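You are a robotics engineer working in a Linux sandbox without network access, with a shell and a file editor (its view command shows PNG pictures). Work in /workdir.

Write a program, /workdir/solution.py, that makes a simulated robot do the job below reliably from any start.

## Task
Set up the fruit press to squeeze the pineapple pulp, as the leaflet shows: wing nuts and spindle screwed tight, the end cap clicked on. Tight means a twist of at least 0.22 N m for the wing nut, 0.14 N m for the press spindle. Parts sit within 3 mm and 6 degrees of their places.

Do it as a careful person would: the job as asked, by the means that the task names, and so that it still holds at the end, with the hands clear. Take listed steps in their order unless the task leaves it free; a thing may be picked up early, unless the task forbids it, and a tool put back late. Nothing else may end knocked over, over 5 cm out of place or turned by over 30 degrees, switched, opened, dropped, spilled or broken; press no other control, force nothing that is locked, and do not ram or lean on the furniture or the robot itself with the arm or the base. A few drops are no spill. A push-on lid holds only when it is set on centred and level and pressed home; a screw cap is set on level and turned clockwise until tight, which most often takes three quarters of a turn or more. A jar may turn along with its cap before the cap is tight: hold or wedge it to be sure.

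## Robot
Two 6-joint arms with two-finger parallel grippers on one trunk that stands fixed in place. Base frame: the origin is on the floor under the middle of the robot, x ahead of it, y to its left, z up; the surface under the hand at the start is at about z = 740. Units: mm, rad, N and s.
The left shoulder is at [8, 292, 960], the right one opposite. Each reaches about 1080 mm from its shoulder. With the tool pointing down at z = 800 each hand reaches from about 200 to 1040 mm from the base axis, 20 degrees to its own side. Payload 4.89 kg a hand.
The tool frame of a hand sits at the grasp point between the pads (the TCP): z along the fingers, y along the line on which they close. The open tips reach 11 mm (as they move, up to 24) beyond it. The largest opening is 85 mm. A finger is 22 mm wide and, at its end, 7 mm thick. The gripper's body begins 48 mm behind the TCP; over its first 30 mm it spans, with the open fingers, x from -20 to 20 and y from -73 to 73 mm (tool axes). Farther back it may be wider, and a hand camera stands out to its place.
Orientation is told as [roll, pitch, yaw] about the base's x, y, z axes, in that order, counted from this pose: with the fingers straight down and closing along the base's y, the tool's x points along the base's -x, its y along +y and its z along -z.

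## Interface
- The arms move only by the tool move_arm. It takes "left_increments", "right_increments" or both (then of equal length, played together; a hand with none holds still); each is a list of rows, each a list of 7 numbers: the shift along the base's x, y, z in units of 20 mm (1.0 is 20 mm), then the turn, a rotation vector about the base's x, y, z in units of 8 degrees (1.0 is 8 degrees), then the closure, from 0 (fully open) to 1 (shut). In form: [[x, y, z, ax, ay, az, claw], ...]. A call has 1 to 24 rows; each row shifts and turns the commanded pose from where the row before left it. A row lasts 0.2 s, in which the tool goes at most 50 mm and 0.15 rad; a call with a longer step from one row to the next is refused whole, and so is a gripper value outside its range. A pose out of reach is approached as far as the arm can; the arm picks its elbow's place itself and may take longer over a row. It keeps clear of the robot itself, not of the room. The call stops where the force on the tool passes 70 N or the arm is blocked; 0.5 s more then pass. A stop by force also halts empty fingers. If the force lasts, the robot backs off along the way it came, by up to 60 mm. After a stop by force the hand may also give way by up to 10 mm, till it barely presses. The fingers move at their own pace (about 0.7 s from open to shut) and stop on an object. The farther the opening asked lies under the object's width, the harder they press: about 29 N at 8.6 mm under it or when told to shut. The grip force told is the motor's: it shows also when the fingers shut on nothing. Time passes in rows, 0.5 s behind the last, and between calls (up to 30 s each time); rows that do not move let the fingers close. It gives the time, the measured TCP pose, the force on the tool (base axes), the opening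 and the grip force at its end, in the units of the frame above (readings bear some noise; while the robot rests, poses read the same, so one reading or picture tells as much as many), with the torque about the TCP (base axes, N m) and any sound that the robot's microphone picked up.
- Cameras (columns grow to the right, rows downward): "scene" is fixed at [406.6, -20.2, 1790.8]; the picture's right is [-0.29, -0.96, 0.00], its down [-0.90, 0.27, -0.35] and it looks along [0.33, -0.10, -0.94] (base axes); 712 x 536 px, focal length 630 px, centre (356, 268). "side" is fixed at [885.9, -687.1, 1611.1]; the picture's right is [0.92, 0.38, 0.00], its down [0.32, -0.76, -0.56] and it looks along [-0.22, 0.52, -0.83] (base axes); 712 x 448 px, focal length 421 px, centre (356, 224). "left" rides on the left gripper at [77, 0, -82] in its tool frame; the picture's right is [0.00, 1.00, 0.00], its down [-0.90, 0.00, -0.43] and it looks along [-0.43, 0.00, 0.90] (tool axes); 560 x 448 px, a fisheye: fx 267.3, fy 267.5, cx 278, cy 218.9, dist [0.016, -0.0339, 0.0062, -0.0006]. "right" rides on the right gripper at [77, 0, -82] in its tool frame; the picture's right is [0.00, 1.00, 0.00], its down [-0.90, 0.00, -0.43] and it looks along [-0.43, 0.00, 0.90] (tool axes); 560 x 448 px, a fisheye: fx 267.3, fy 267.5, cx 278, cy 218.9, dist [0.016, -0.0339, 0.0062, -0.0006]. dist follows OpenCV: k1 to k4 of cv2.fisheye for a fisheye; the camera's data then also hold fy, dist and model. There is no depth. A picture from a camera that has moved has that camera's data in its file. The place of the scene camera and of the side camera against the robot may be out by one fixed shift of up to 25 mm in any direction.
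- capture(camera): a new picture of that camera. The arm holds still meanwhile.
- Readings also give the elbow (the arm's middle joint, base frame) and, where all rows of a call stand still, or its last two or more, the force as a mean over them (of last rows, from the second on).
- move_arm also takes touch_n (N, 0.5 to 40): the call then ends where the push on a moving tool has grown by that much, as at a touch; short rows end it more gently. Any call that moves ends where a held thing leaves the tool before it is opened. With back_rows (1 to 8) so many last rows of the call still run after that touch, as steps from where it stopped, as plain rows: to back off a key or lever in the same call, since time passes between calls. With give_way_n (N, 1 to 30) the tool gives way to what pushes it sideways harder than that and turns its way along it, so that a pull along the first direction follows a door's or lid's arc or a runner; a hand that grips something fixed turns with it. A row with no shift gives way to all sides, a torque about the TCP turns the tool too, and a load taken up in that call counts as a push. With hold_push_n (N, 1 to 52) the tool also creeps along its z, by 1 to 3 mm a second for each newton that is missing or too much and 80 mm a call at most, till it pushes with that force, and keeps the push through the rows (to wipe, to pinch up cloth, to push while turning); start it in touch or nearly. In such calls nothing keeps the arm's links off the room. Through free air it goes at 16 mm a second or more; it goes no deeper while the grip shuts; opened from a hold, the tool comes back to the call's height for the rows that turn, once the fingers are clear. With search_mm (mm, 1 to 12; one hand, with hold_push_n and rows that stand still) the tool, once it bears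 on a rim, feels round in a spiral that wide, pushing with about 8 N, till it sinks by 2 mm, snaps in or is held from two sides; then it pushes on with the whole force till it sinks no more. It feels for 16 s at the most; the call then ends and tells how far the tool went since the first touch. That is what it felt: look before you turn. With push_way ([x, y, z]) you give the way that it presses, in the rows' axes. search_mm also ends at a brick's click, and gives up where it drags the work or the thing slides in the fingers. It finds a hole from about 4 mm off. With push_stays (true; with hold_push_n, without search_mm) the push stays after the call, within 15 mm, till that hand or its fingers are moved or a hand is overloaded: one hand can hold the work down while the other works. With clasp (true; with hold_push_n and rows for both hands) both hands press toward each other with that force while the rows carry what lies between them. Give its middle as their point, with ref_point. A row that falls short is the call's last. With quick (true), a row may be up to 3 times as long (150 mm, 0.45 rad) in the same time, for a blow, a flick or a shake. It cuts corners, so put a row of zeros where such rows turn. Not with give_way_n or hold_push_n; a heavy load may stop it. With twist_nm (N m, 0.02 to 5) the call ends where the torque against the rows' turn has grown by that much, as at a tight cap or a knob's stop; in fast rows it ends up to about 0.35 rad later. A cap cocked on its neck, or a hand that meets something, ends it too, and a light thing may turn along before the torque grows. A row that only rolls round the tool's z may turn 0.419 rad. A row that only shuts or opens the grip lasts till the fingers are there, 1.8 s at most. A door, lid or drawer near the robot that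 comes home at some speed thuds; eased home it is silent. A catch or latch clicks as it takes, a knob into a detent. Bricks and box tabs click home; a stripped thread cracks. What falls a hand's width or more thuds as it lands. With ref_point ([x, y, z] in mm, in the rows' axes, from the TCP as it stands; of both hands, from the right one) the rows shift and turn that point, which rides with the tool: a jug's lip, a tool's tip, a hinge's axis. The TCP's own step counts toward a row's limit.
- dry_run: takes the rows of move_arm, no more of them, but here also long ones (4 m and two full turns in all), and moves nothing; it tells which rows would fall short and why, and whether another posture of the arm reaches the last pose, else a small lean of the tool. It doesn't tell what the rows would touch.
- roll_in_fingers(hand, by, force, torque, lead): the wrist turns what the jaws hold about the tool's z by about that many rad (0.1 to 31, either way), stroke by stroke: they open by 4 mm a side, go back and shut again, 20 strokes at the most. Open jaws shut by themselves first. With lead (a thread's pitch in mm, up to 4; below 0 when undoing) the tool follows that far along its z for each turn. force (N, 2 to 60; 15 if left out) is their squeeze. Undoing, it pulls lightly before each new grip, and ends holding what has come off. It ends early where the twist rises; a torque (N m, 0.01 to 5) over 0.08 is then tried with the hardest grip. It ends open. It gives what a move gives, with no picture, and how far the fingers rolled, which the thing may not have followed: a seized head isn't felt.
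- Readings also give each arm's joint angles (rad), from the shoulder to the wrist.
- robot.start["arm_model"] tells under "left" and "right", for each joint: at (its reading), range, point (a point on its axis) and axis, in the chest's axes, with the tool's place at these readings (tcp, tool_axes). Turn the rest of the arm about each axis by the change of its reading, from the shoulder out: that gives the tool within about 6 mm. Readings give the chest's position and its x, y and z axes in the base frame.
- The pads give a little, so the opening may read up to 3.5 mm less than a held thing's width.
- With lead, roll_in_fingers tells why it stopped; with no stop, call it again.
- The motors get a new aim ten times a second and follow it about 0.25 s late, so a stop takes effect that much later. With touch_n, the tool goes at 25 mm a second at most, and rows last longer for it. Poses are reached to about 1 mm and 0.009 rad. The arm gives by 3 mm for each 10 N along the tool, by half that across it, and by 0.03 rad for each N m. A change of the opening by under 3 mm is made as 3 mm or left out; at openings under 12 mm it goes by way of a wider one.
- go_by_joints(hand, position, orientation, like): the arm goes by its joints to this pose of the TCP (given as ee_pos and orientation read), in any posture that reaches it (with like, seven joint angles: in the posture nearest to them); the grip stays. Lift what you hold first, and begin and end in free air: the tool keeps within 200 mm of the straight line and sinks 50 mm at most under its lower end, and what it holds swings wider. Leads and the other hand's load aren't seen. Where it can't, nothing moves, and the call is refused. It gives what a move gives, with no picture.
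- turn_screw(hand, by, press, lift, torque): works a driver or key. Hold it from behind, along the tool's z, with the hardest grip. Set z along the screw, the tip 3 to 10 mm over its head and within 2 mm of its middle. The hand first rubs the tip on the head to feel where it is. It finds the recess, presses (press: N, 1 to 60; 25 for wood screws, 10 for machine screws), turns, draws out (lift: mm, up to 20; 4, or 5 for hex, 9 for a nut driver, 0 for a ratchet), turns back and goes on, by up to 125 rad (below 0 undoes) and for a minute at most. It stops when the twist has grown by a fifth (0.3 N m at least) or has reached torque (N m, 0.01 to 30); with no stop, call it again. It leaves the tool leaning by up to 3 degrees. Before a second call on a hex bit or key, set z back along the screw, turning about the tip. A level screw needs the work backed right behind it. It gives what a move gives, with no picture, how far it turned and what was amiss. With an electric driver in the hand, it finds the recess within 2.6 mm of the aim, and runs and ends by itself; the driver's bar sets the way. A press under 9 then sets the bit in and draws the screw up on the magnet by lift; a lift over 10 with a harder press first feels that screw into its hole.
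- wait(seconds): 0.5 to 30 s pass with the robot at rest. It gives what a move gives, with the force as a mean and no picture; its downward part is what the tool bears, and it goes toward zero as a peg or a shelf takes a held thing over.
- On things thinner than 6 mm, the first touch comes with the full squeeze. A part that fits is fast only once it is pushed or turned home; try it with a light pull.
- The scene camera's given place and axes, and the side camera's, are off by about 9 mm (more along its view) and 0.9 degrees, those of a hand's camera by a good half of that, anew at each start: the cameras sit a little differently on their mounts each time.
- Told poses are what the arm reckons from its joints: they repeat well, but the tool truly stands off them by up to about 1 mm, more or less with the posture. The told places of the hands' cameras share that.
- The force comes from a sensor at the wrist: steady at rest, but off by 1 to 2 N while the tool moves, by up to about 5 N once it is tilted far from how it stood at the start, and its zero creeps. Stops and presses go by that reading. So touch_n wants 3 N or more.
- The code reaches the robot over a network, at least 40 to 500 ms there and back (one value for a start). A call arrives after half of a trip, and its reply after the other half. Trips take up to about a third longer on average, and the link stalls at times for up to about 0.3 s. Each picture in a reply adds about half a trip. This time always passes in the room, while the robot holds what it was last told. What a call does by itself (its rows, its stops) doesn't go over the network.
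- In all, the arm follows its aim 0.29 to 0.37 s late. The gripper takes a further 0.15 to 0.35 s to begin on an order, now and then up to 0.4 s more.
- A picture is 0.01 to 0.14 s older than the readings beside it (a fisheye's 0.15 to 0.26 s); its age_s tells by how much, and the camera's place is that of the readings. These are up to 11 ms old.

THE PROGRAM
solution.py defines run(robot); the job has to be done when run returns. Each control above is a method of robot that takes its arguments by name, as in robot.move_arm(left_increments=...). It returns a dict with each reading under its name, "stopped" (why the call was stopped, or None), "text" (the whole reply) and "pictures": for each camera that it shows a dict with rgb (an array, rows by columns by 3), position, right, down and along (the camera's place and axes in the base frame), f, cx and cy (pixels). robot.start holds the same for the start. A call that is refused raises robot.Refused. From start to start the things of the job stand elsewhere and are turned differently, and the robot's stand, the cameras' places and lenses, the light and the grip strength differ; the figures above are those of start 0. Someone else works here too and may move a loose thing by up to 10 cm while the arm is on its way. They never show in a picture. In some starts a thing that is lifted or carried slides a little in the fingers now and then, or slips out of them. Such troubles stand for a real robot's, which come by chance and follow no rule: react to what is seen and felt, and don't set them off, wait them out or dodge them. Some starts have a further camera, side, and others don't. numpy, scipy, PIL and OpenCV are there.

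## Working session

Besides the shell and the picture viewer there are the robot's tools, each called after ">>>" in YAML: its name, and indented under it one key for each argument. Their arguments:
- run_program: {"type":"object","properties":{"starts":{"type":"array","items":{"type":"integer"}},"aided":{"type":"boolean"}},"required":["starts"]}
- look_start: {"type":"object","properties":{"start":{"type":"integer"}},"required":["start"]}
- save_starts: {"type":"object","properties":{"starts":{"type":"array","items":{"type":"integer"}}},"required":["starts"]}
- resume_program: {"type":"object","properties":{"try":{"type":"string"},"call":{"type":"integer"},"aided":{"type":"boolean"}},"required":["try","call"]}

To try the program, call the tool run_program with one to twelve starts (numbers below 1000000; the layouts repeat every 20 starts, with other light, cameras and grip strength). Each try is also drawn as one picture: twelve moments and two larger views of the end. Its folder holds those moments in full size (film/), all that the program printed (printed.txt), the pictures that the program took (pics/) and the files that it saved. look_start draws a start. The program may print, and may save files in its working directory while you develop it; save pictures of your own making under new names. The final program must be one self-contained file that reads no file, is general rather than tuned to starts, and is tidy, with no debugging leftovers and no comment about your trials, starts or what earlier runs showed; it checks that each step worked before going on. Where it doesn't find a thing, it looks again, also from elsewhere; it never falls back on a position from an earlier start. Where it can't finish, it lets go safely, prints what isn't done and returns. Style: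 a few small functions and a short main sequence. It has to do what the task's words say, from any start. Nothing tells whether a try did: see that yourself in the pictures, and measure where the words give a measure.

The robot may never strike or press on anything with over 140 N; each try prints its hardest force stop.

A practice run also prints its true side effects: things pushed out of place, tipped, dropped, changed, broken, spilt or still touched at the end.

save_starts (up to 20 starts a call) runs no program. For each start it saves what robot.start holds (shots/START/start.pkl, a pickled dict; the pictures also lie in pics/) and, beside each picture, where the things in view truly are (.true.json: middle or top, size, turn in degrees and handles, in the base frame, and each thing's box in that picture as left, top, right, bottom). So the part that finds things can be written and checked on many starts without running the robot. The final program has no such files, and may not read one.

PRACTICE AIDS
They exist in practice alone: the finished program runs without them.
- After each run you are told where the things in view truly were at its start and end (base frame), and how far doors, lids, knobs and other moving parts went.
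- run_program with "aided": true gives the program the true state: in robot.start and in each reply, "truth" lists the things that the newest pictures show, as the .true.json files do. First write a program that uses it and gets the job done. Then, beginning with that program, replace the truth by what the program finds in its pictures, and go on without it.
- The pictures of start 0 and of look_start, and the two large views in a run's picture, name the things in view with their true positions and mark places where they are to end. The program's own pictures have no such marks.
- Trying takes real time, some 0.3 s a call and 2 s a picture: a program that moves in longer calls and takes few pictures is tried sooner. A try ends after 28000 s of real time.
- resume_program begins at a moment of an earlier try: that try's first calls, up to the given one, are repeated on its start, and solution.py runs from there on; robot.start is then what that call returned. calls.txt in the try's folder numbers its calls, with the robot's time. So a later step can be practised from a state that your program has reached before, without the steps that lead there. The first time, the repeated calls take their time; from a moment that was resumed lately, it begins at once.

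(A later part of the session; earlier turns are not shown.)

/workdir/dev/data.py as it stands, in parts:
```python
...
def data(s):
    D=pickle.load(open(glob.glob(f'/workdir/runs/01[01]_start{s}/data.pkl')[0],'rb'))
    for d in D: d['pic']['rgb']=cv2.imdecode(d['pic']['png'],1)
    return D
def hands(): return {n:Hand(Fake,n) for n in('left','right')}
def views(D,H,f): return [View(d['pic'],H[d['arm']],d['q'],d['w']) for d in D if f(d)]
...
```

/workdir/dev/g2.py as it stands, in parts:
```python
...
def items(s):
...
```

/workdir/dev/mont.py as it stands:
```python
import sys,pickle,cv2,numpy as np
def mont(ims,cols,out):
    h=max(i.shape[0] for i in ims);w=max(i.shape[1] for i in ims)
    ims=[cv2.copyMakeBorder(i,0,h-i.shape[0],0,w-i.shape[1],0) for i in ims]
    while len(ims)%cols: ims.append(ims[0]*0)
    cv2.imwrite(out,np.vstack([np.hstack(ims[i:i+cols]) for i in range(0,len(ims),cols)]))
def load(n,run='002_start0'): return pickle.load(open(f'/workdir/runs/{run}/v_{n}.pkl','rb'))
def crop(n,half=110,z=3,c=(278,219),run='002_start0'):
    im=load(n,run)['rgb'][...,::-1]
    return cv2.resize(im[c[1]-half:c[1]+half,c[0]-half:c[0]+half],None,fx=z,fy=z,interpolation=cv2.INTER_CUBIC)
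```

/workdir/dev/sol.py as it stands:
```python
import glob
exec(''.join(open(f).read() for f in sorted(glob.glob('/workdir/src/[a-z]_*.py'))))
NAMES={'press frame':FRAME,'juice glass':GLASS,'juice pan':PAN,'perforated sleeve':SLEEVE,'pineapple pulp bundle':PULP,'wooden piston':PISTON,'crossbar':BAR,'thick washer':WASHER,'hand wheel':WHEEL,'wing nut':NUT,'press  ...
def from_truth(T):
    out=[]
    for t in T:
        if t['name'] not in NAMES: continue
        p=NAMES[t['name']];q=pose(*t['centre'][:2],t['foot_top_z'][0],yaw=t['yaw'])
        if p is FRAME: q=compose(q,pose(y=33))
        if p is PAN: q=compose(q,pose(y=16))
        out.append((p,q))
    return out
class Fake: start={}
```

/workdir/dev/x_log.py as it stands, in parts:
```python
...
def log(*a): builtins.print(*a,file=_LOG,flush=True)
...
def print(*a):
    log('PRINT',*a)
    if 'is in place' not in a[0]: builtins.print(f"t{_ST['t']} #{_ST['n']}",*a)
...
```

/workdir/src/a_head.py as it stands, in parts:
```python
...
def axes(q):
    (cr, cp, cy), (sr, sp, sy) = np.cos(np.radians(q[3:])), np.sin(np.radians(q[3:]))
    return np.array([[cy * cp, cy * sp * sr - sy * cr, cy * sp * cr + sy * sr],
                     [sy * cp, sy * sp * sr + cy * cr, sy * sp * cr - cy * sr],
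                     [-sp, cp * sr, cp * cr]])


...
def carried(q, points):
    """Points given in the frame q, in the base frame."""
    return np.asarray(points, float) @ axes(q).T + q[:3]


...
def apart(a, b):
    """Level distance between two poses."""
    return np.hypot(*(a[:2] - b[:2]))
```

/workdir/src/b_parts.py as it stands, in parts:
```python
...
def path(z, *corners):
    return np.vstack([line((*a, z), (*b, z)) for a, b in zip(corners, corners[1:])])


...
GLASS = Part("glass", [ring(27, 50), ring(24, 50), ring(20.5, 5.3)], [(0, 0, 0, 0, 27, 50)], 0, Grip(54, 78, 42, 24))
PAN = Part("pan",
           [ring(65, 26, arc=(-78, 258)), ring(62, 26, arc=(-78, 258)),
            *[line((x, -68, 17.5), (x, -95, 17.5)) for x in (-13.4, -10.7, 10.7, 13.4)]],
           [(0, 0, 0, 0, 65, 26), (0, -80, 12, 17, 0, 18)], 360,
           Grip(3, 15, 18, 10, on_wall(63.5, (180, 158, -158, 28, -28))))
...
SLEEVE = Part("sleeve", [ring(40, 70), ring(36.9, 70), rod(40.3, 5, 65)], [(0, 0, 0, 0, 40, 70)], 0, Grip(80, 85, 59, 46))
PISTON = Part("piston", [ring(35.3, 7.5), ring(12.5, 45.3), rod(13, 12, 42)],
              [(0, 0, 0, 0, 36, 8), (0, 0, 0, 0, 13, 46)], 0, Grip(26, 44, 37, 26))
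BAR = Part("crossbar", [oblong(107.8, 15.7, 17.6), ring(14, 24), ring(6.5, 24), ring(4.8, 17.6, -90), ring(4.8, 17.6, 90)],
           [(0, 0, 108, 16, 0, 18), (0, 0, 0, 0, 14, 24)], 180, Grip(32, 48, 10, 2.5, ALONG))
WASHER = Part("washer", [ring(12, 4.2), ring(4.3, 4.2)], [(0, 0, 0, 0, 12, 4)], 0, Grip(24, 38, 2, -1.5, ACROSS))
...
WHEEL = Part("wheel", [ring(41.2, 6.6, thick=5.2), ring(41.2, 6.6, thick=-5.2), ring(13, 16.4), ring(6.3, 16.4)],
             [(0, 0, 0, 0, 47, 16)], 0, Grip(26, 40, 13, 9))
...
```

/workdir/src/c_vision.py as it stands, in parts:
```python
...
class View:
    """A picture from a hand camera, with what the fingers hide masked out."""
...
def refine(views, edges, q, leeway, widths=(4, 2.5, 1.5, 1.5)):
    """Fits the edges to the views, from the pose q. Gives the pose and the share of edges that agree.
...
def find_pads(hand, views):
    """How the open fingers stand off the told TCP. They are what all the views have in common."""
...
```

```bash
cd /workdir && cat > dev/m.sh <<'E'
#!/bin/sh
# compact move log: m.sh RUN 'pattern' N [occurrence]
awk -v p="$2" -v n="$3" -v k="${4:-1}" '$0~p{c++; if(c==k) on=n} on>0{print; on--}' runs/$1/log.txt | sed -e 's/stopped in row \([0-9]*\) ([a-z]* hand): the \([a-z]*\).*/STOP\1 \2/' -e 's/-0\.0\b/0/g' -e 's/\b0\.0\b/0/g' -e 's/ t[0-9.]* [LR] / /' -e 's/ d\[0 0 0\]//' -e 's/ a\[0 0 0\]//' -e 's/ -> //' | cut -c1-200
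E
chmod +x dev/m.sh; dev/m.sh 013_start0 'lower wing nut' 24; echo ...; dev/m.sh 013_start0 'lower wing nut' 90 | tail -24 | head -16; echo; dev/m.sh 013_start2 'lower spindle' 30
```

```text
   lower wing nut goal[708.6 -4.2 989.4 0 0 111.1] seat[708.8 -4.7 962.0 0 0 -83.8]
#211 3r d[-0.4 0.2 -10.2] a[0 -0.1 0][710.1 -5.2 1013.5][-0.3 0.2 111.1] F[-0.7 -0.6 0.5] M[0.06 -0.12 0.04] w17.9 g28.7
#212 4r d[0.1 0.4 -6.1] a[0.1 0.3 0] touch_n=4[709.8 -4.2 1007.1][0.1 -0.1 111.1] F[-0.6 -0.2 0.2] M[0.02 -0.09 0.03] w17.9 g28.9
#213 9r d[0.4 -0.6 -21.7] a[-0.1 -0.1 0] touch_n=4[710.2 -4.2 1003.3][0.1 -0.1 111.1] F[-0.9 0 1.6] M[0.01 -0.15 0.02] w17.9 g29.1 STOP4 force
#214 3r hold_push_n=8 search_mm=3[707.4 -5.5 997.2][-0.1 -0.1 111.2] F[-0.3 -0.1 1.2] M[0.08 -0.08 0.03] w17.9 g28.6 the right tool went since the first touch: [-2.8, -1.2, -6.0] stopped in row 3 (rig
   lowered wing nut True off[-2.8 -0.7 7.8 -0.1 -0.1 0.2]
#215 9r d[-2.6 0.3 -0.6] a[0 0 -180.0] twist_nm=0.14 hold_push_n=4[707.4 -5.9 996.7][0.5 -0.2 -69.0] F[7.0 -1.2 4.0] M[0.01 -0.19 0.04] w17.9 g28.7
#216 1r[707.5 -5.9 996.7][0.4 -0.2 -69.2] F[-0.4 -0.1 0.5] M[0.03 -0.05 0.03] w58.4 g0.1
#217 9r d[0.1 0.4 0] a[0 0 180.0][704.9 -5.3 994.7][0 -0.2 111.4] F[-0.1 -0.4 0.3] M[0.05 -0.01 0.03] w58.4 g0.2
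#218 1r d[4.2 -0.5 2.0] a[-0.2 0.4 -0.4][709.0 -5.3 996.0][0 -0.2 110.8] F[-0.6 -0.4 0.4] M[0.05 -0.07 0.00] w58.4 g0.0
#219 1r[707.8 -5.7 996.4][0.7 -0.1 110.8] F[-4.8 -1.7 1.8] M[-0.03 0.05 0.01] w17.9 g28.7
#220 9r d[-0.5 0 -0.6] a[0 0 -180.0] twist_nm=0.14[707.6 -5.9 995.7][0.1 -0.3 -69.1] F[-5.1 -2.6 0.8] M[0.09 0.03 0.06] w17.9 g28.8
#221 1r[707.6 -5.9 995.7][0.1 -0.3 -69.2] F[-0.6 -0.5 0.3] M[0.07 -0.09 0.02] w58.9 g0.0
#222 9r a[0 0 180.0][709.1 -5.1 995.3][0.5 -0.1 110.8] F[-0.6 -0.5 0.2] M[0.07 -0.08 0.02] w58.9 g0.1
#223 1r d[-0.1 -1.0 0.4] a[0.3 -0.3 0.1][708.7 -6.3 996.0][-0.2 -0.2 110.7] F[-0.4 -0.6 0.1] M[0.08 -0.06 0.01] w58.9 g0.1
#224 1r[708.0 -6.5 996.4][0 -0.2 110.7] F[-2.6 -2.1 0] M[0.09 0.04 0.02] w17.9 g28.9
#225 9r d[-0.8 1.2 -0.6] a[0 0 -180.0] twist_nm=0.14[707.4 -5.0 995.6][-0.1 -0.1 -69.0] F[-3.5 0.2 2.2] M[0.08 -0.03 0.05] w17.9 g28.9
#226 1r[707.4 -5.1 995.7][0 -0.1 -69.2] F[-0.2 -0.8 0.5] M[0.12 -0.03 0.01] w58.9 g0.0
#227 9r d[0.5 -1.3 0] a[0 0 180.0][707.8 -6.4 994.8][0.2 -0.2 110.9] F[-0.7 -0.5 0.4] M[0.05 -0.10 0.02] w58.9 g0.0
#228 1r d[1.2 0.5 0.8] a[0 -0.4 0.1][709.6 -5.6 996.0][-0.5 -0.3 110.8] F[-0.7 -0.4 0.2] M[0.04 -0.12 0.01] w58.9 g0.1
#229 1r[707.8 -6.2 995.7][-0.1 -0.3 110.8] F[-6.6 -3.1 0.6] M[0.01 -0.01 0.01] w17.9 g28.9
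#230 9r d[-0.3 0.9 -0.6] a[0 0 -180.0] twist_nm=0.14[708.4 -7.1 995.1][-0.8 -0.4 -69.2] F[-4.9 -6.3 0.8] M[-0.06 -0.05 0.08] w16.8 g28.7
#231 1r[708.3 -7.2 995.1][-0.8 -0.4 -69.5] F[-0.3 -0.1 0.3] M[0.01 -0.05 0.02] w58.0 g0.0
#232 9r d[-0.7 0.9 0] a[0 0 180.0][708.9 -4.1 994.9][-0.4 -0.1 111.0] F[-0.5 0.1 0.8] M[-0.02 -0.08 0.02] w58.0 g0.0
...
#275 9r d[0.6 2.9 -0.6] a[0 0 -180.0] twist_nm=0.14[707.0 -5.9 989.7][-2.3 0.4 74.0] F[0.4 -0.8 1.0] M[0.09 -0.01 -0.16] w17.7 g29.0 STOP4 torque
#276 3r a[0 0 -3.0][707.0 -5.8 989.7][-2.2 0.4 73.1] F[-0.2 -0.7 0.4] M[0.10 -0.07 0.00] w17.7 g28.5
#277 3r a[0 0 -3.0][707.0 -5.8 989.7][-2.1 0.4 69.6] F[-0.2 -0.3 0.2] M[0.08 0.03 -0.07] w17.2 g28.2
#278 3r a[0 0 -3.0][706.9 -5.8 989.7][-2.4 0.4 66.8] F[-0.5 -0.8 1.2] M[0.13 -0.01 0.04] w16.8 g29.1
#279 3r a[0 0 -3.0][707.0 -5.8 989.7][-2.2 0.4 64.3] F[-0.6 -0.5 0.7] M[0.09 -0.06 0.14] w16.8 g29.0
#280 3r a[0 0 -3.0][707.0 -5.7 989.7][-2.4 0.4 61.3] F[-0.5 -1.0 0.4] M[0.20 -0.03 0.23] w17.2 g28.8
#281 3r a[0 0 -3.0][707.1 -5.4 989.7][-2.3 0.2 58.5] F[1.3 2.8 0.3] M[0.15 0.00 0.33] w17.2 g28.6
#282 3r a[0 0 -3.0][707.1 -5.0 989.8][-2.1 0.2 55.8] F[2.0 2.4 0.5] M[0.01 0.00 0.63] w17.7 g28.8
#283 1r[706.6 -6.2 989.9][-2.6 0.1 54.7] F[-0.3 -0.7 0.2] M[0.10 -0.05 0.02] w51.5 g0.0
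#284 6r d[0 0 55.0][706.9 -6.2 1044.8][-2.5 0.1 54.7] F[-1.0 -0.5 -0.4] M[0.07 -0.14 0.02] w51.5 g0.0
#285 capture right
#286 4r d[16.0 74.5 -4.7][722.5 68.2 1039.8][-2.6 0.1 54.7] F[-1.2 -0.8 -0.1] M[0.10 -0.19 0.03] w51.5 g0.1
#287 capture right
   locate frame in 2 spread 8 shares [0.69] [718.3 -93.9 740.0 -83.9] moved[-0.1 0.3 0]  TRUE[716.8 -95.6 740.0 -84.0] top976.0 tilt0
   locate wing nut in 2 spread 8 shares [0.62] [708.9 -4.8 962.0 70.3] moved[0.2 -0.3 14.5]  TRUE[708.0 -6.0 962.0 87.0] top983.0 tilt0
   free fit [708.7 -5.0 962.7 -0.5 1.7 72.9] 0.58

   lower spindle goal[700.2 -164.9 988.2 0 0 160.0] seat[700.8 -165.1 898.0 0 0 -95.4]
#386 3r d[0 0.3 -9.7] a[-0.1 0.1 -0.1][699.4 -163.8 1064.4][-0.1 -0.1 159.5] F[-0.4 -0.2 -1.5] M[0.04 -0.07 0.01] w30.0 g28.5
#387 4r d[0 0.5 -6.1] a[-0.1 -0.1 0.4] touch_n=4[699.9 -163.0 1058.7][-0.1 -0.1 160.1] F[-0.7 -0.5 -1.5] M[0.07 -0.13 0.01] w30.0 g29.4
#388 24r d[-0.5 -0.3 -71.5] a[-0.1 -0.1 -0.1] touch_n=4[699.9 -162.9 1054.2][-0.1 0 160.1] F[-0.5 -0.6 1.1] M[0.09 -0.04 0.01] w30.0 g28.5 STOP4 force
#389 3r hold_push_n=8 search_mm=3[697.4 -162.6 1053.6][0.5 0.1 159.1] F[-1.4 -3.2 6.9] M[-0.21 0.02 0.01] w30.0 g28.2 the right tool went since the first touch: [-2.6, 0.2, -0.7]
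   lowered spindle False off[-2.0 0.7 65.4 0.5 0.1 -0.8]
#390 8r d[0 0 76.0][697.3 -161.0 1126.4][0 0.1 160.1] F[-0.9 -0.6 -1.9] M[0.11 -0.15 -0.02] w30.0 g28.5
#391 4r d[-41.5 -34.3 -41.1] a[0 0.1 -0.1][656.1 -195.6 1085.0][0 0.1 160.1] F[-0.5 -0.2 -1.9] M[0.04 -0.07 0.01] w30.0 g29.0
#392 capture right
   hold spindle share 0.29 [-0.6 0 -90.2 0 0 15.0] change [0 0 0 0 0 0] at[657.5 -197.4 994.7 0 0.1 175.1]  TRUE[657.0 -196.0 995.0 84.0] top1108.0 tilt2
#393 5r d[30.5 84.9 0.3] a[0 0.1 -0.1][686.3 -110.2 1085.2][0 0.1 160.1] F[-0.7 0 -1.5] M[0.03 -0.11 0.00] w30.0 g29.1
#394 capture right
   hold spindle share 0.25 [-0.6 0 -90.2 0 0 15.0] change [0 0 0 0 0 0] at[687.7 -112.0 994.9 0 0.1 175.1]  TRUE[687.0 -111.0 995.0 84.0] top1108.0 tilt2
   locate frame in 2 spread 8 shares [0.75] [701.9 -165.4 740.0 -95.2] moved[-0.1 0.1 0]  TRUE[703.9 -166.9 740.0 -95.0] top976.0 tilt0
   support [700.7 -165.0 940.0 -95.3] moved[0 0] 0.88
#395 8r d[13.0 -53.0 -10.9] a[0 0.1 -0.1][700.1 -163.5 1073.9][0 -0.4 159.6] F[-0.5 -0.7 -1.3] M[0.11 -0.08 0.03] w30.0 g29.3
#396 capture right
   hold spindle share 0.11 [-0.6 0 -90.2 0 0 15.0] change [0 0 0 0 0 0] at[700.9 -165.1 983.6 -0.1 -0.4 174.6]  TRUE[701.0 -164.0 984.0 84.0] top1097.0 tilt1
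   lower spindle goal[700.1 -164.8 988.2 0 0 160.0] seat[700.7 -165.0 898.0 0 0 -95.3]
#397 3r d[-0.8 0.3 -9.6] a[-0.1 -0.4 0.3][699.3 -163.3 1064.6][0.1 0.1 160.1] F[-0.1 -0.4 -1.3] M[0.08 -0.01 0.02] w30.0 g29.2
#398 4r d[0 0.1 -6.3] a[0.1 0.1 -0.1] touch_n=4[698.5 -162.7 1058.5][0.1 0.1 160.1] F[-0.5 -0.4 -1.9] M[0.08 -0.09 0.02] w30.0 g29.1
#399 24r d[0.8 -0.5 -71.3] a[0.1 0.1 -0.1] touch_n=4[698.4 -163.7 1051.4][0.1 0.1 160.1] F[0.2 -0.6 -2.4] M[0.07 0.02 -0.02] w30.0 g29.4 STOP5 force
#400 3r hold_push_n=8 search_mm=3[700.6 -165.7 997.9][0.6 0.8 159.6] F[0.4 -0.4 1.6] M[0.01 0.08 0.02] w29.6 g28.3 the right tool went since the first touch: [1.6, -1.7, -25.0] stopped in row 3 (right
   lowered spindle True off[1.3 -2.5 9.7 0.6 0.8 -0.3]
#401 15r d[-1.6 -3.5 -1.5] a[0 0 -300.0] twist_nm=0.1 hold_push_n=4[700.4 -167.2 996.5][0.6 1.3 -140.5] F[4.2 3.7 1.6] M[0.31 -0.16 0.05] w29.6 g28.9
#402 1r[700.4 -167.2 996.5][0.6 1.3 -140.6] F[-0.6 -1.1 0] M[0.17 -0.08 0.02] w48.0 g0.0
#403 15r d[2.0 2.8 0] a[0 0 300.0][700.6 -166.2 994.8][0.8 0.6 159.6] F[-0.1 -0.1 0.4] M[0.03 0.00 -0.02] w48.0 g0.1
#404 1r d[0.2 2.0 1.7] a[0 -0.8 -0.1][701.3 -164.3 996.5][0.4 1.7 159.6] F[1.0 -0.6 -0.1] M[0.11 0.15 -0.01] w48.0 g0.0
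#405 1r[700.8 -165.6 996.8][0.6 1.7 159.5] F[-2.3 -4.6 0.8] M[0.06 0.02 -0.02] w30.0 g29.3
#406 15r d[-0.2 -3.6 -1.5] a[0 0 -300.0] twist_nm=0.1[700.9 -166.8 995.3][0.3 1.7 -140.4] F[-1.7 3.6 -0.4] M[0.10 -0.08 0.05] w30.0 g29.1
```

```bash
cd /workdir/dev && cat > /tmp/a.py <<'E'
import sys;sys.path.insert(0,'/workdir/dev')
from data import *
for s,arm in ((0,'right'),(2,'right')):
    D=data(s)
    for d in [d for d in D if d['arm']==arm][:16]:
        p=d['pic'];R=axes(d['q']);told=np.array([p[w] for w in('right','down','along')]).T
        print(s,d['tag'][:12].ljust(12),d['q'].round(0)[[0,1,2,5]],'cam in hand',((p['position']-d['q'][:3])@R).round(2),'base diff',(p['position']-carried(d['q'],(-77,0,82))).round(2),'rot',Rotation.from_matrix(R.T@told).as_rotvec(degrees=True).round(2))
print({k:v for k,v in p.items() if k not in('rgb','png')})
E
python3 /tmp/a.py
```

```text
0 survey       [ 540. -400. 1040.    0.] cam in hand [-76.    1.1  81.7] base diff [ 1.   1.1 -0.3] rot [113.18 113.1   25.54]
0 survey       [ 790. -400. 1040.    0.] cam in hand [-76.    1.1  81.9] base diff [ 1.   1.1 -0.1] rot [113.18 113.08  25.54]
0 survey       [ 790. -120. 1040.    0.] cam in hand [-76.1   1.2  81.8] base diff [ 0.9  1.2 -0.2] rot [113.18 113.08  25.56]
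0 survey       [ 541. -120. 1040.   -0.] cam in hand [-76.1   1.1  82. ] base diff [0.9 1.1 0. ] rot [113.19 113.09  25.55]
0 calib        [ 717.  -95. 1040. -104.] cam in hand [-78.2    0.66  81.76] base diff [ 0.93  1.   -0.25] rot [113.22 113.12  25.57]
0 calib        [ 717.  -95. 1040.   15.] cam in hand [-75.79   1.28  82.05] base diff [0.83 1.56 0.05] rot [113.21 113.1   25.43]
0 calib        [ 718.  -95. 1040.  136.] cam in hand [-76.72  -1.39  81.66] base diff [ 0.76  1.19 -0.35] rot [113.22 113.01  25.48]
0 high crossba [ 656. -380. 1040.  -99.] cam in hand [-78.07   0.55  82.07] base diff [0.71 0.97 0.07] rot [113.26 113.12  25.67]
0 hover crossb [ 656. -380.  822.  -99.] cam in hand [-78.13   0.82  81.56] base diff [ 0.99  0.99 -0.43] rot [113.22 113.05  25.58]
0 other crossb [ 656. -380.  822.   81.] cam in hand [-75.76  -1.08  81.53] base diff [ 1.27  1.05 -0.47] rot [113.21 113.15  25.54]
0 high washer  [ 532. -286. 1040.  -24.] cam in hand [-76.25   1.49  81.73] base diff [ 1.29  1.06 -0.28] rot [113.25 113.13  25.6 ]
0 hover washer [ 534. -286.  834.  -24.] cam in hand [-76.69   1.81  81.85] base diff [ 1.01  1.53 -0.14] rot [113.18 113.06  25.62]
0 other washer [ 533. -286.  834.  156.] cam in hand [-77.18  -1.4   81.86] base diff [ 0.75  1.2  -0.15] rot [113.2  113.09  25.49]
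0 high wing nu [ 548. -389. 1040.    6.] cam in hand [-76.04   1.19  81.95] base diff [ 0.78  1.28 -0.3 ] rot [113.18 113.13  25.48]
0 hover wing n [ 549. -389.  833.    6.] cam in hand [-76.11   1.19  81.88] base diff [ 0.7   1.27 -0.35] rot [113.2  113.09  25.54]
0 other wing n [ 550. -389.  833. -174.] cam in hand [-77.81  -1.1   81.75] base diff [ 0.69  1.18 -0.25] rot [113.19 113.19  25.64]
2 survey       [ 540. -400. 1040.   -0.] cam in hand [-78.3   1.4  82.1] base diff [-1.3  1.4  0.1] rot [113.09 113.21  25.56]
2 survey       [ 790. -400. 1040.    0.] cam in hand [-78.3   1.2  81.8] base diff [-1.3  1.2 -0.2] rot [113.11 113.19  25.57]
2 survey       [ 790. -120. 1040.    0.] cam in hand [-78.4   1.   82. ] base diff [-1.4  1.   0. ] rot [113.11 113.19  25.57]
2 survey       [ 540. -120. 1040.   -0.] cam in hand [-78.3   1.3  81.9] base diff [-1.3  1.3 -0.1] rot [113.09 113.21  25.6 ]
2 calib        [ 704. -167. 1040. -109.] cam in hand [-77.61  -1.92  81.6 ] base diff [-1.61  1.21 -0.39] rot [113.16 113.15  25.6 ]
2 calib        [ 704. -167. 1041.   10.] cam in hand [-78.29   1.53  81.44] base diff [-1.54  1.28 -0.55] rot [113.21 113.11  25.54]
2 calib        [ 704. -168. 1040.  130.] cam in hand [-75.04   0.23  81.75] base diff [-1.44  1.35 -0.25] rot [113.2  113.15  25.64]
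2 high crossba [ 617. -426. 1040.  -95.] cam in hand [-78.19  -1.64  81.71] base diff [-1.54  1.32 -0.3 ] rot [113.11 113.12  25.59]
2 hover crossb [ 616. -427.  822.  -95.] cam in hand [-78.24  -1.79  81.84] base diff [-1.67  1.4  -0.15] rot [113.16 113.16  25.68]
2 other crossb [ 617. -427.  822.   85.] cam in hand [-75.75   1.75  81.65] base diff [-1.64  1.4  -0.35] rot [113.16 113.2   25.56]
2 high washer  [ 532. -335. 1040.  -36.] cam in hand [-78.6    0.21  81.7 ] base diff [-1.17  1.1  -0.31] rot [113.13 113.15  25.53]
2 hover washer [ 533. -336.  835.  -36.] cam in hand [-78.65   0.38  81.91] base diff [-1.11  1.29 -0.08] rot [113.12 113.17  25.51]
2 other washer [ 533. -336.  835.  144.] cam in hand [-75.11  -0.48  81.6 ] base diff [-1.24  1.5  -0.4 ] rot [113.18 113.1   25.68]
2 high wing nu [ 528. -442. 1040.   -6.] cam in hand [-78.39   1.    80.98] base diff [-1.5   1.15 -0.64] rot [113.19 113.11  25.63]
2 hover wing n [ 527. -442.  832.   -6.] cam in hand [-78.63   1.07  81.18] base diff [-1.68  1.25 -0.36] rot [113.16 113.07  25.61]
2 other wing n [ 527. -442.  832. -186.] cam in hand [-75.29  -1.11  81.75] base diff [-1.58  1.29 -0.25] rot [113.15 113.14  25.68]
{'position': array([ 601.6, -448.6,  914.3]), 'right': array([-0.1113, -0.9938,  0.0029]), 'down': array([-0.8975,  0.1018,  0.4292]), 'along': array([-0.4268,  0.0452, -0.9032]), 'f': 267.3, 'cx': 278.0, 'cy': 218.9, 'fy': 267.5, 'dist': array([ 0.016 , -0.0339,  0.0062, -0.0006]), 'model': 'fisheye', 'age_s': 0.212}
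```

```bash
cd /workdir && cd dev && cat > f4.py <<'E'
from data import *
M=pickle.load(open('mounts_best.pkl','rb'))
R=[];X=[];N=[]
for s in range(20):
    D=data(s);H=hands()
    for arm in H:
        h=H[arm];h.mount=M[s][arm].copy()
        ds=[d for d in D if d['arm']==arm]
        diff=np.array([d['pic']['position']-carried(d['q'],(-77,0,82)) for d in ds]);e=diff[:7].mean(0);N.append(np.r_[e,(diff-e).std(0),abs(diff-e).max()])
        for d in ds: d['pic']['position']=d['pic']['position']-e
        X.append(find_pads(h,views(D,H,lambda d:d['arm']==arm and d['tag'] in('survey','calib')))[:3])
        for part in (GLASS,PAN,SLEEVE,PISTON,BAR,WASHER,WHEEL):
            for d in ds:
                T=[q for p,q in from_truth(d['truth']) if p is part]
                if d['tag']=='hover '+part.name and T:
                    t=min(T,key=lambda q:apart(q,d['q']));r=refine([View(d['pic'],h,d['q'],d['w'])],part.edges,t,(3,3,0,0,0,3*(part.period>0)))
                    if r[1]>.6: R.append(r[0][:2]-t[:2])
X=np.array(X);N=np.array(N);print('pads',X.mean(0).round(2),X.std(0).round(2),abs(X).max(0).round(2));print('shift sd',N[:,:3].std(0).round(2),'noise',N[:,3:6].mean(0).round(2),N[:,6].max());print('hover-true',np.mean(R,0).round(2),np.std(R,0).round(2))
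E
python3 f4.py
```

```text
pads [0.22 0.08 0.85] [0.37 0.27 1.01] [1.27 0.78 5.34]
shift sd [1.02 0.86 0.74] noise [0.24 0.2  0.15] 3.082408361218443
hover-true [0.35 0.05] [0.53 0.57]
```

```bash
cd /workdir && ls -la src dev runs && cat build.sh
```

```text
dev:
total 420
drwxr-xr-x 2 agent agent   4096 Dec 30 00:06 .
drwxr-xr-x 8 agent agent   4096 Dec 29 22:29 ..
-rw-r--r-- 1 agent agent   3073 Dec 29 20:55 c1.py
-rw-r--r-- 1 agent agent   1269 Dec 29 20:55 c2.py
-rw-r--r-- 1 agent agent   3474 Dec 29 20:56 c3.py
-rw-r--r-- 1 agent agent   2095 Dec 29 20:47 cam0.py
-rw-r--r-- 1 agent agent   1240 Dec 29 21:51 data.py
-rw-r--r-- 1 agent agent   2262 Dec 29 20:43 e1.py
-rw-r--r-- 1 agent agent   2894 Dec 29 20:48 e2.py
-rw-r--r-- 1 agent agent   3015 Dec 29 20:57 e3.py
-rw-r--r-- 1 agent agent   1510 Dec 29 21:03 e4.py
-rw-r--r-- 1 agent agent   1171 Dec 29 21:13 e5.py
-rw-r--r-- 1 agent agent   1759 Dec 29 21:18 e6.py
-rw-r--r-- 1 agent agent    494 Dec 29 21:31 e7.py
-rw-r--r-- 1 agent agent   1693 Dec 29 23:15 f1.py
-rw-r--r-- 1 agent agent   1899 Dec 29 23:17 f2.py
-rw-r--r-- 1 agent agent   2487 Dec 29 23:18 f3.py
-rw-r--r-- 1 agent agent   1218 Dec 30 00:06 f4.py
-rw-r--r-- 1 agent agent   2412 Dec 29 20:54 fit0.py
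-rw-r--r-- 1 agent agent    293 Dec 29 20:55 fix0.pkl
-rw-r--r-- 1 agent agent   3483 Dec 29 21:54 g1.py
-rw-r--r-- 1 agent agent   4035 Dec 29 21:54 g2.py
-rw-r--r-- 1 agent agent    339 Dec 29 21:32 h1.py
-rw-r--r-- 1 agent agent   1133 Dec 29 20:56 layouts.py
-rw-r--r-- 1 agent agent   1648 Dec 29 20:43 lib0.py
-rw-r--r-- 1 agent agent   2891 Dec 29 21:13 lib1.py
-rwxr-xr-x 1 agent agent    381 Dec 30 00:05 m.sh
-rw-r--r-- 1 agent agent    635 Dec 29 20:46 mont.py
-rw-r--r-- 1 agent agent   7305 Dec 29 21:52 mounts.pkl
-rw-r--r-- 1 agent agent   7273 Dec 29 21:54 mounts_best.pkl
-rw-r--r-- 1 agent agent   6907 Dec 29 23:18 mounts_joint.pkl
-rw-r--r-- 1 agent agent   2257 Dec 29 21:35 p1.py
-rwxr-xr-x 1 agent agent    286 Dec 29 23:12 s.sh
-rw-r--r-- 1 agent agent    720 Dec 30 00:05 sl.py
-rw-r--r-- 1 agent agent    696 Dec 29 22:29 sol.py
-rw-r--r-- 1 agent agent    450 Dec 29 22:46 t1.py
-rw-r--r-- 1 agent agent    618 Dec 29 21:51 v1.py
-rw-r--r-- 1 agent agent   1086 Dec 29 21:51 v2.py
-rw-r--r-- 1 agent agent    311 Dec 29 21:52 v3.py
-rw-r--r-- 1 agent agent    989 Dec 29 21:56 v4.py
-rw-r--r-- 1 agent agent 231028 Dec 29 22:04 v5.pkl
-rw-r--r-- 1 agent agent   2234 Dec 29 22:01 v5.py
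-rw-r--r-- 1 agent agent   2170 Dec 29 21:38 x_collect.py
-rw-r--r-- 1 agent agent   5397 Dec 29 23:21 x_log.py
-rw-r--r-- 1 agent agent    593 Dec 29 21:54 x_truth.py

runs:
total 184
drwxr-xr-x 46 agent agent 4096 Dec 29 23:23 .
drwxr-xr-x  8 agent agent 4096 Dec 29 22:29 ..
drwxr-xr-x  4 agent agent 4096 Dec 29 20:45 002_start0
drwxr-xr-x  4 agent agent 4096 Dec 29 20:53 003_start0
drwxr-xr-x  4 agent agent 4096 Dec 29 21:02 004_start0
drwxr-xr-x  4 agent agent 4096 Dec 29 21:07 005_start0
drwxr-xr-x  4 agent agent 4096 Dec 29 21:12 006_start0
drwxr-xr-x  4 agent agent 4096 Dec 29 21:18 007_start0
drwxr-xr-x  4 agent agent 4096 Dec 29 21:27 008_start0
drwxr-xr-x  4 agent agent 4096 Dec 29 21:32 009_start0
drwxr-xr-x  4 agent agent 4096 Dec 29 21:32 009_start1
drwxr-xr-x  4 agent agent 4096 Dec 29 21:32 009_start2
drwxr-xr-x  4 agent agent 4096 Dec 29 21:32 009_start3
drwxr-xr-x  4 agent agent 4096 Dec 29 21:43 010_start0
drwxr-xr-x  4 agent agent 4096 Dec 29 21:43 010_start1
drwxr-xr-x  4 agent agent 4096 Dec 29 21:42 010_start2
drwxr-xr-x  4 agent agent 4096 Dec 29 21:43 010_start3
drwxr-xr-x  4 agent agent 4096 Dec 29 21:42 010_start4
drwxr-xr-x  4 agent agent 4096 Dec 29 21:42 010_start5
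drwxr-xr-x  4 agent agent 4096 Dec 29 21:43 010_start6
drwxr-xr-x  4 agent agent 4096 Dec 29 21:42 010_start7
drwxr-xr-x  4 agent agent 4096 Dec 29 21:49 011_start10
drwxr-xr-x  4 agent agent 4096 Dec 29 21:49 011_start11
drwxr-xr-x  4 agent agent 4096 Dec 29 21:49 011_start12
drwxr-xr-x  4 agent agent 4096 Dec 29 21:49 011_start13
drwxr-xr-x  4 agent agent 4096 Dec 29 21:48 011_start14
drwxr-xr-x  4 agent agent 4096 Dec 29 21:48 011_start15
drwxr-xr-x  4 agent agent 4096 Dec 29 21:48 011_start16
drwxr-xr-x  4 agent agent 4096 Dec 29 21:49 011_start17
drwxr-xr-x  4 agent agent 4096 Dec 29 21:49 011_start18
drwxr-xr-x  4 agent agent 4096 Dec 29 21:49 011_start19
drwxr-xr-x  4 agent agent 4096 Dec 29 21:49 011_start8
drwxr-xr-x  4 agent agent 4096 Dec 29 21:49 011_start9
drwxr-xr-x  4 agent agent 4096 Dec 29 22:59 012_start0
drwxr-xr-x  4 agent agent 4096 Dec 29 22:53 012_start1
drwxr-xr-x  4 agent agent 4096 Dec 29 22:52 012_start16
drwxr-xr-x  4 agent agent 4096 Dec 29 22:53 012_start5
drwxr-xr-x  4 agent agent 4096 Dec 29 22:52 012_start9
drwxr-xr-x  4 agent agent 4096 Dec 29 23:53 013_start0
drwxr-xr-x  4 agent agent 4096 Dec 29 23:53 013_start1
drwxr-xr-x  4 agent agent 4096 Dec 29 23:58 013_start16
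drwxr-xr-x  4 agent agent 4096 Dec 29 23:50 013_start2
drwxr-xr-x  4 agent agent 4096 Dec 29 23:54 013_start3
drwxr-xr-x  4 agent agent 4096 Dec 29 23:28 013_start4
drwxr-xr-x  4 agent agent 4096 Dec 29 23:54 013_start5
drwxr-xr-x  4 agent agent 4096 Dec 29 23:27 013_start9

src:
total 64
drwxr-xr-x 2 agent agent  4096 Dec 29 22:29 .
drwxr-xr-x 8 agent agent  4096 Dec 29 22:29 ..
-rw-r--r-- 1 agent agent  1662 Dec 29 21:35 a_head.py
-rw-r--r-- 1 agent agent  7705 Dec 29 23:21 b_parts.py
-rw-r--r-- 1 agent agent 10303 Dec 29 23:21 c_vision.py
-rw-r--r-- 1 agent agent  5225 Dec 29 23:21 d_hand.py
-rw-r--r-- 1 agent agent  4262 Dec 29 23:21 e_plan.py
-rw-r--r-- 1 agent agent  5553 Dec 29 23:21 f_bench.py
-rw-r--r-- 1 agent agent  7680 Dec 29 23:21 g_steps.py
#!/bin/sh
cd /workdir; cat src/[a-z]_*.py "$@" > solution.py
```

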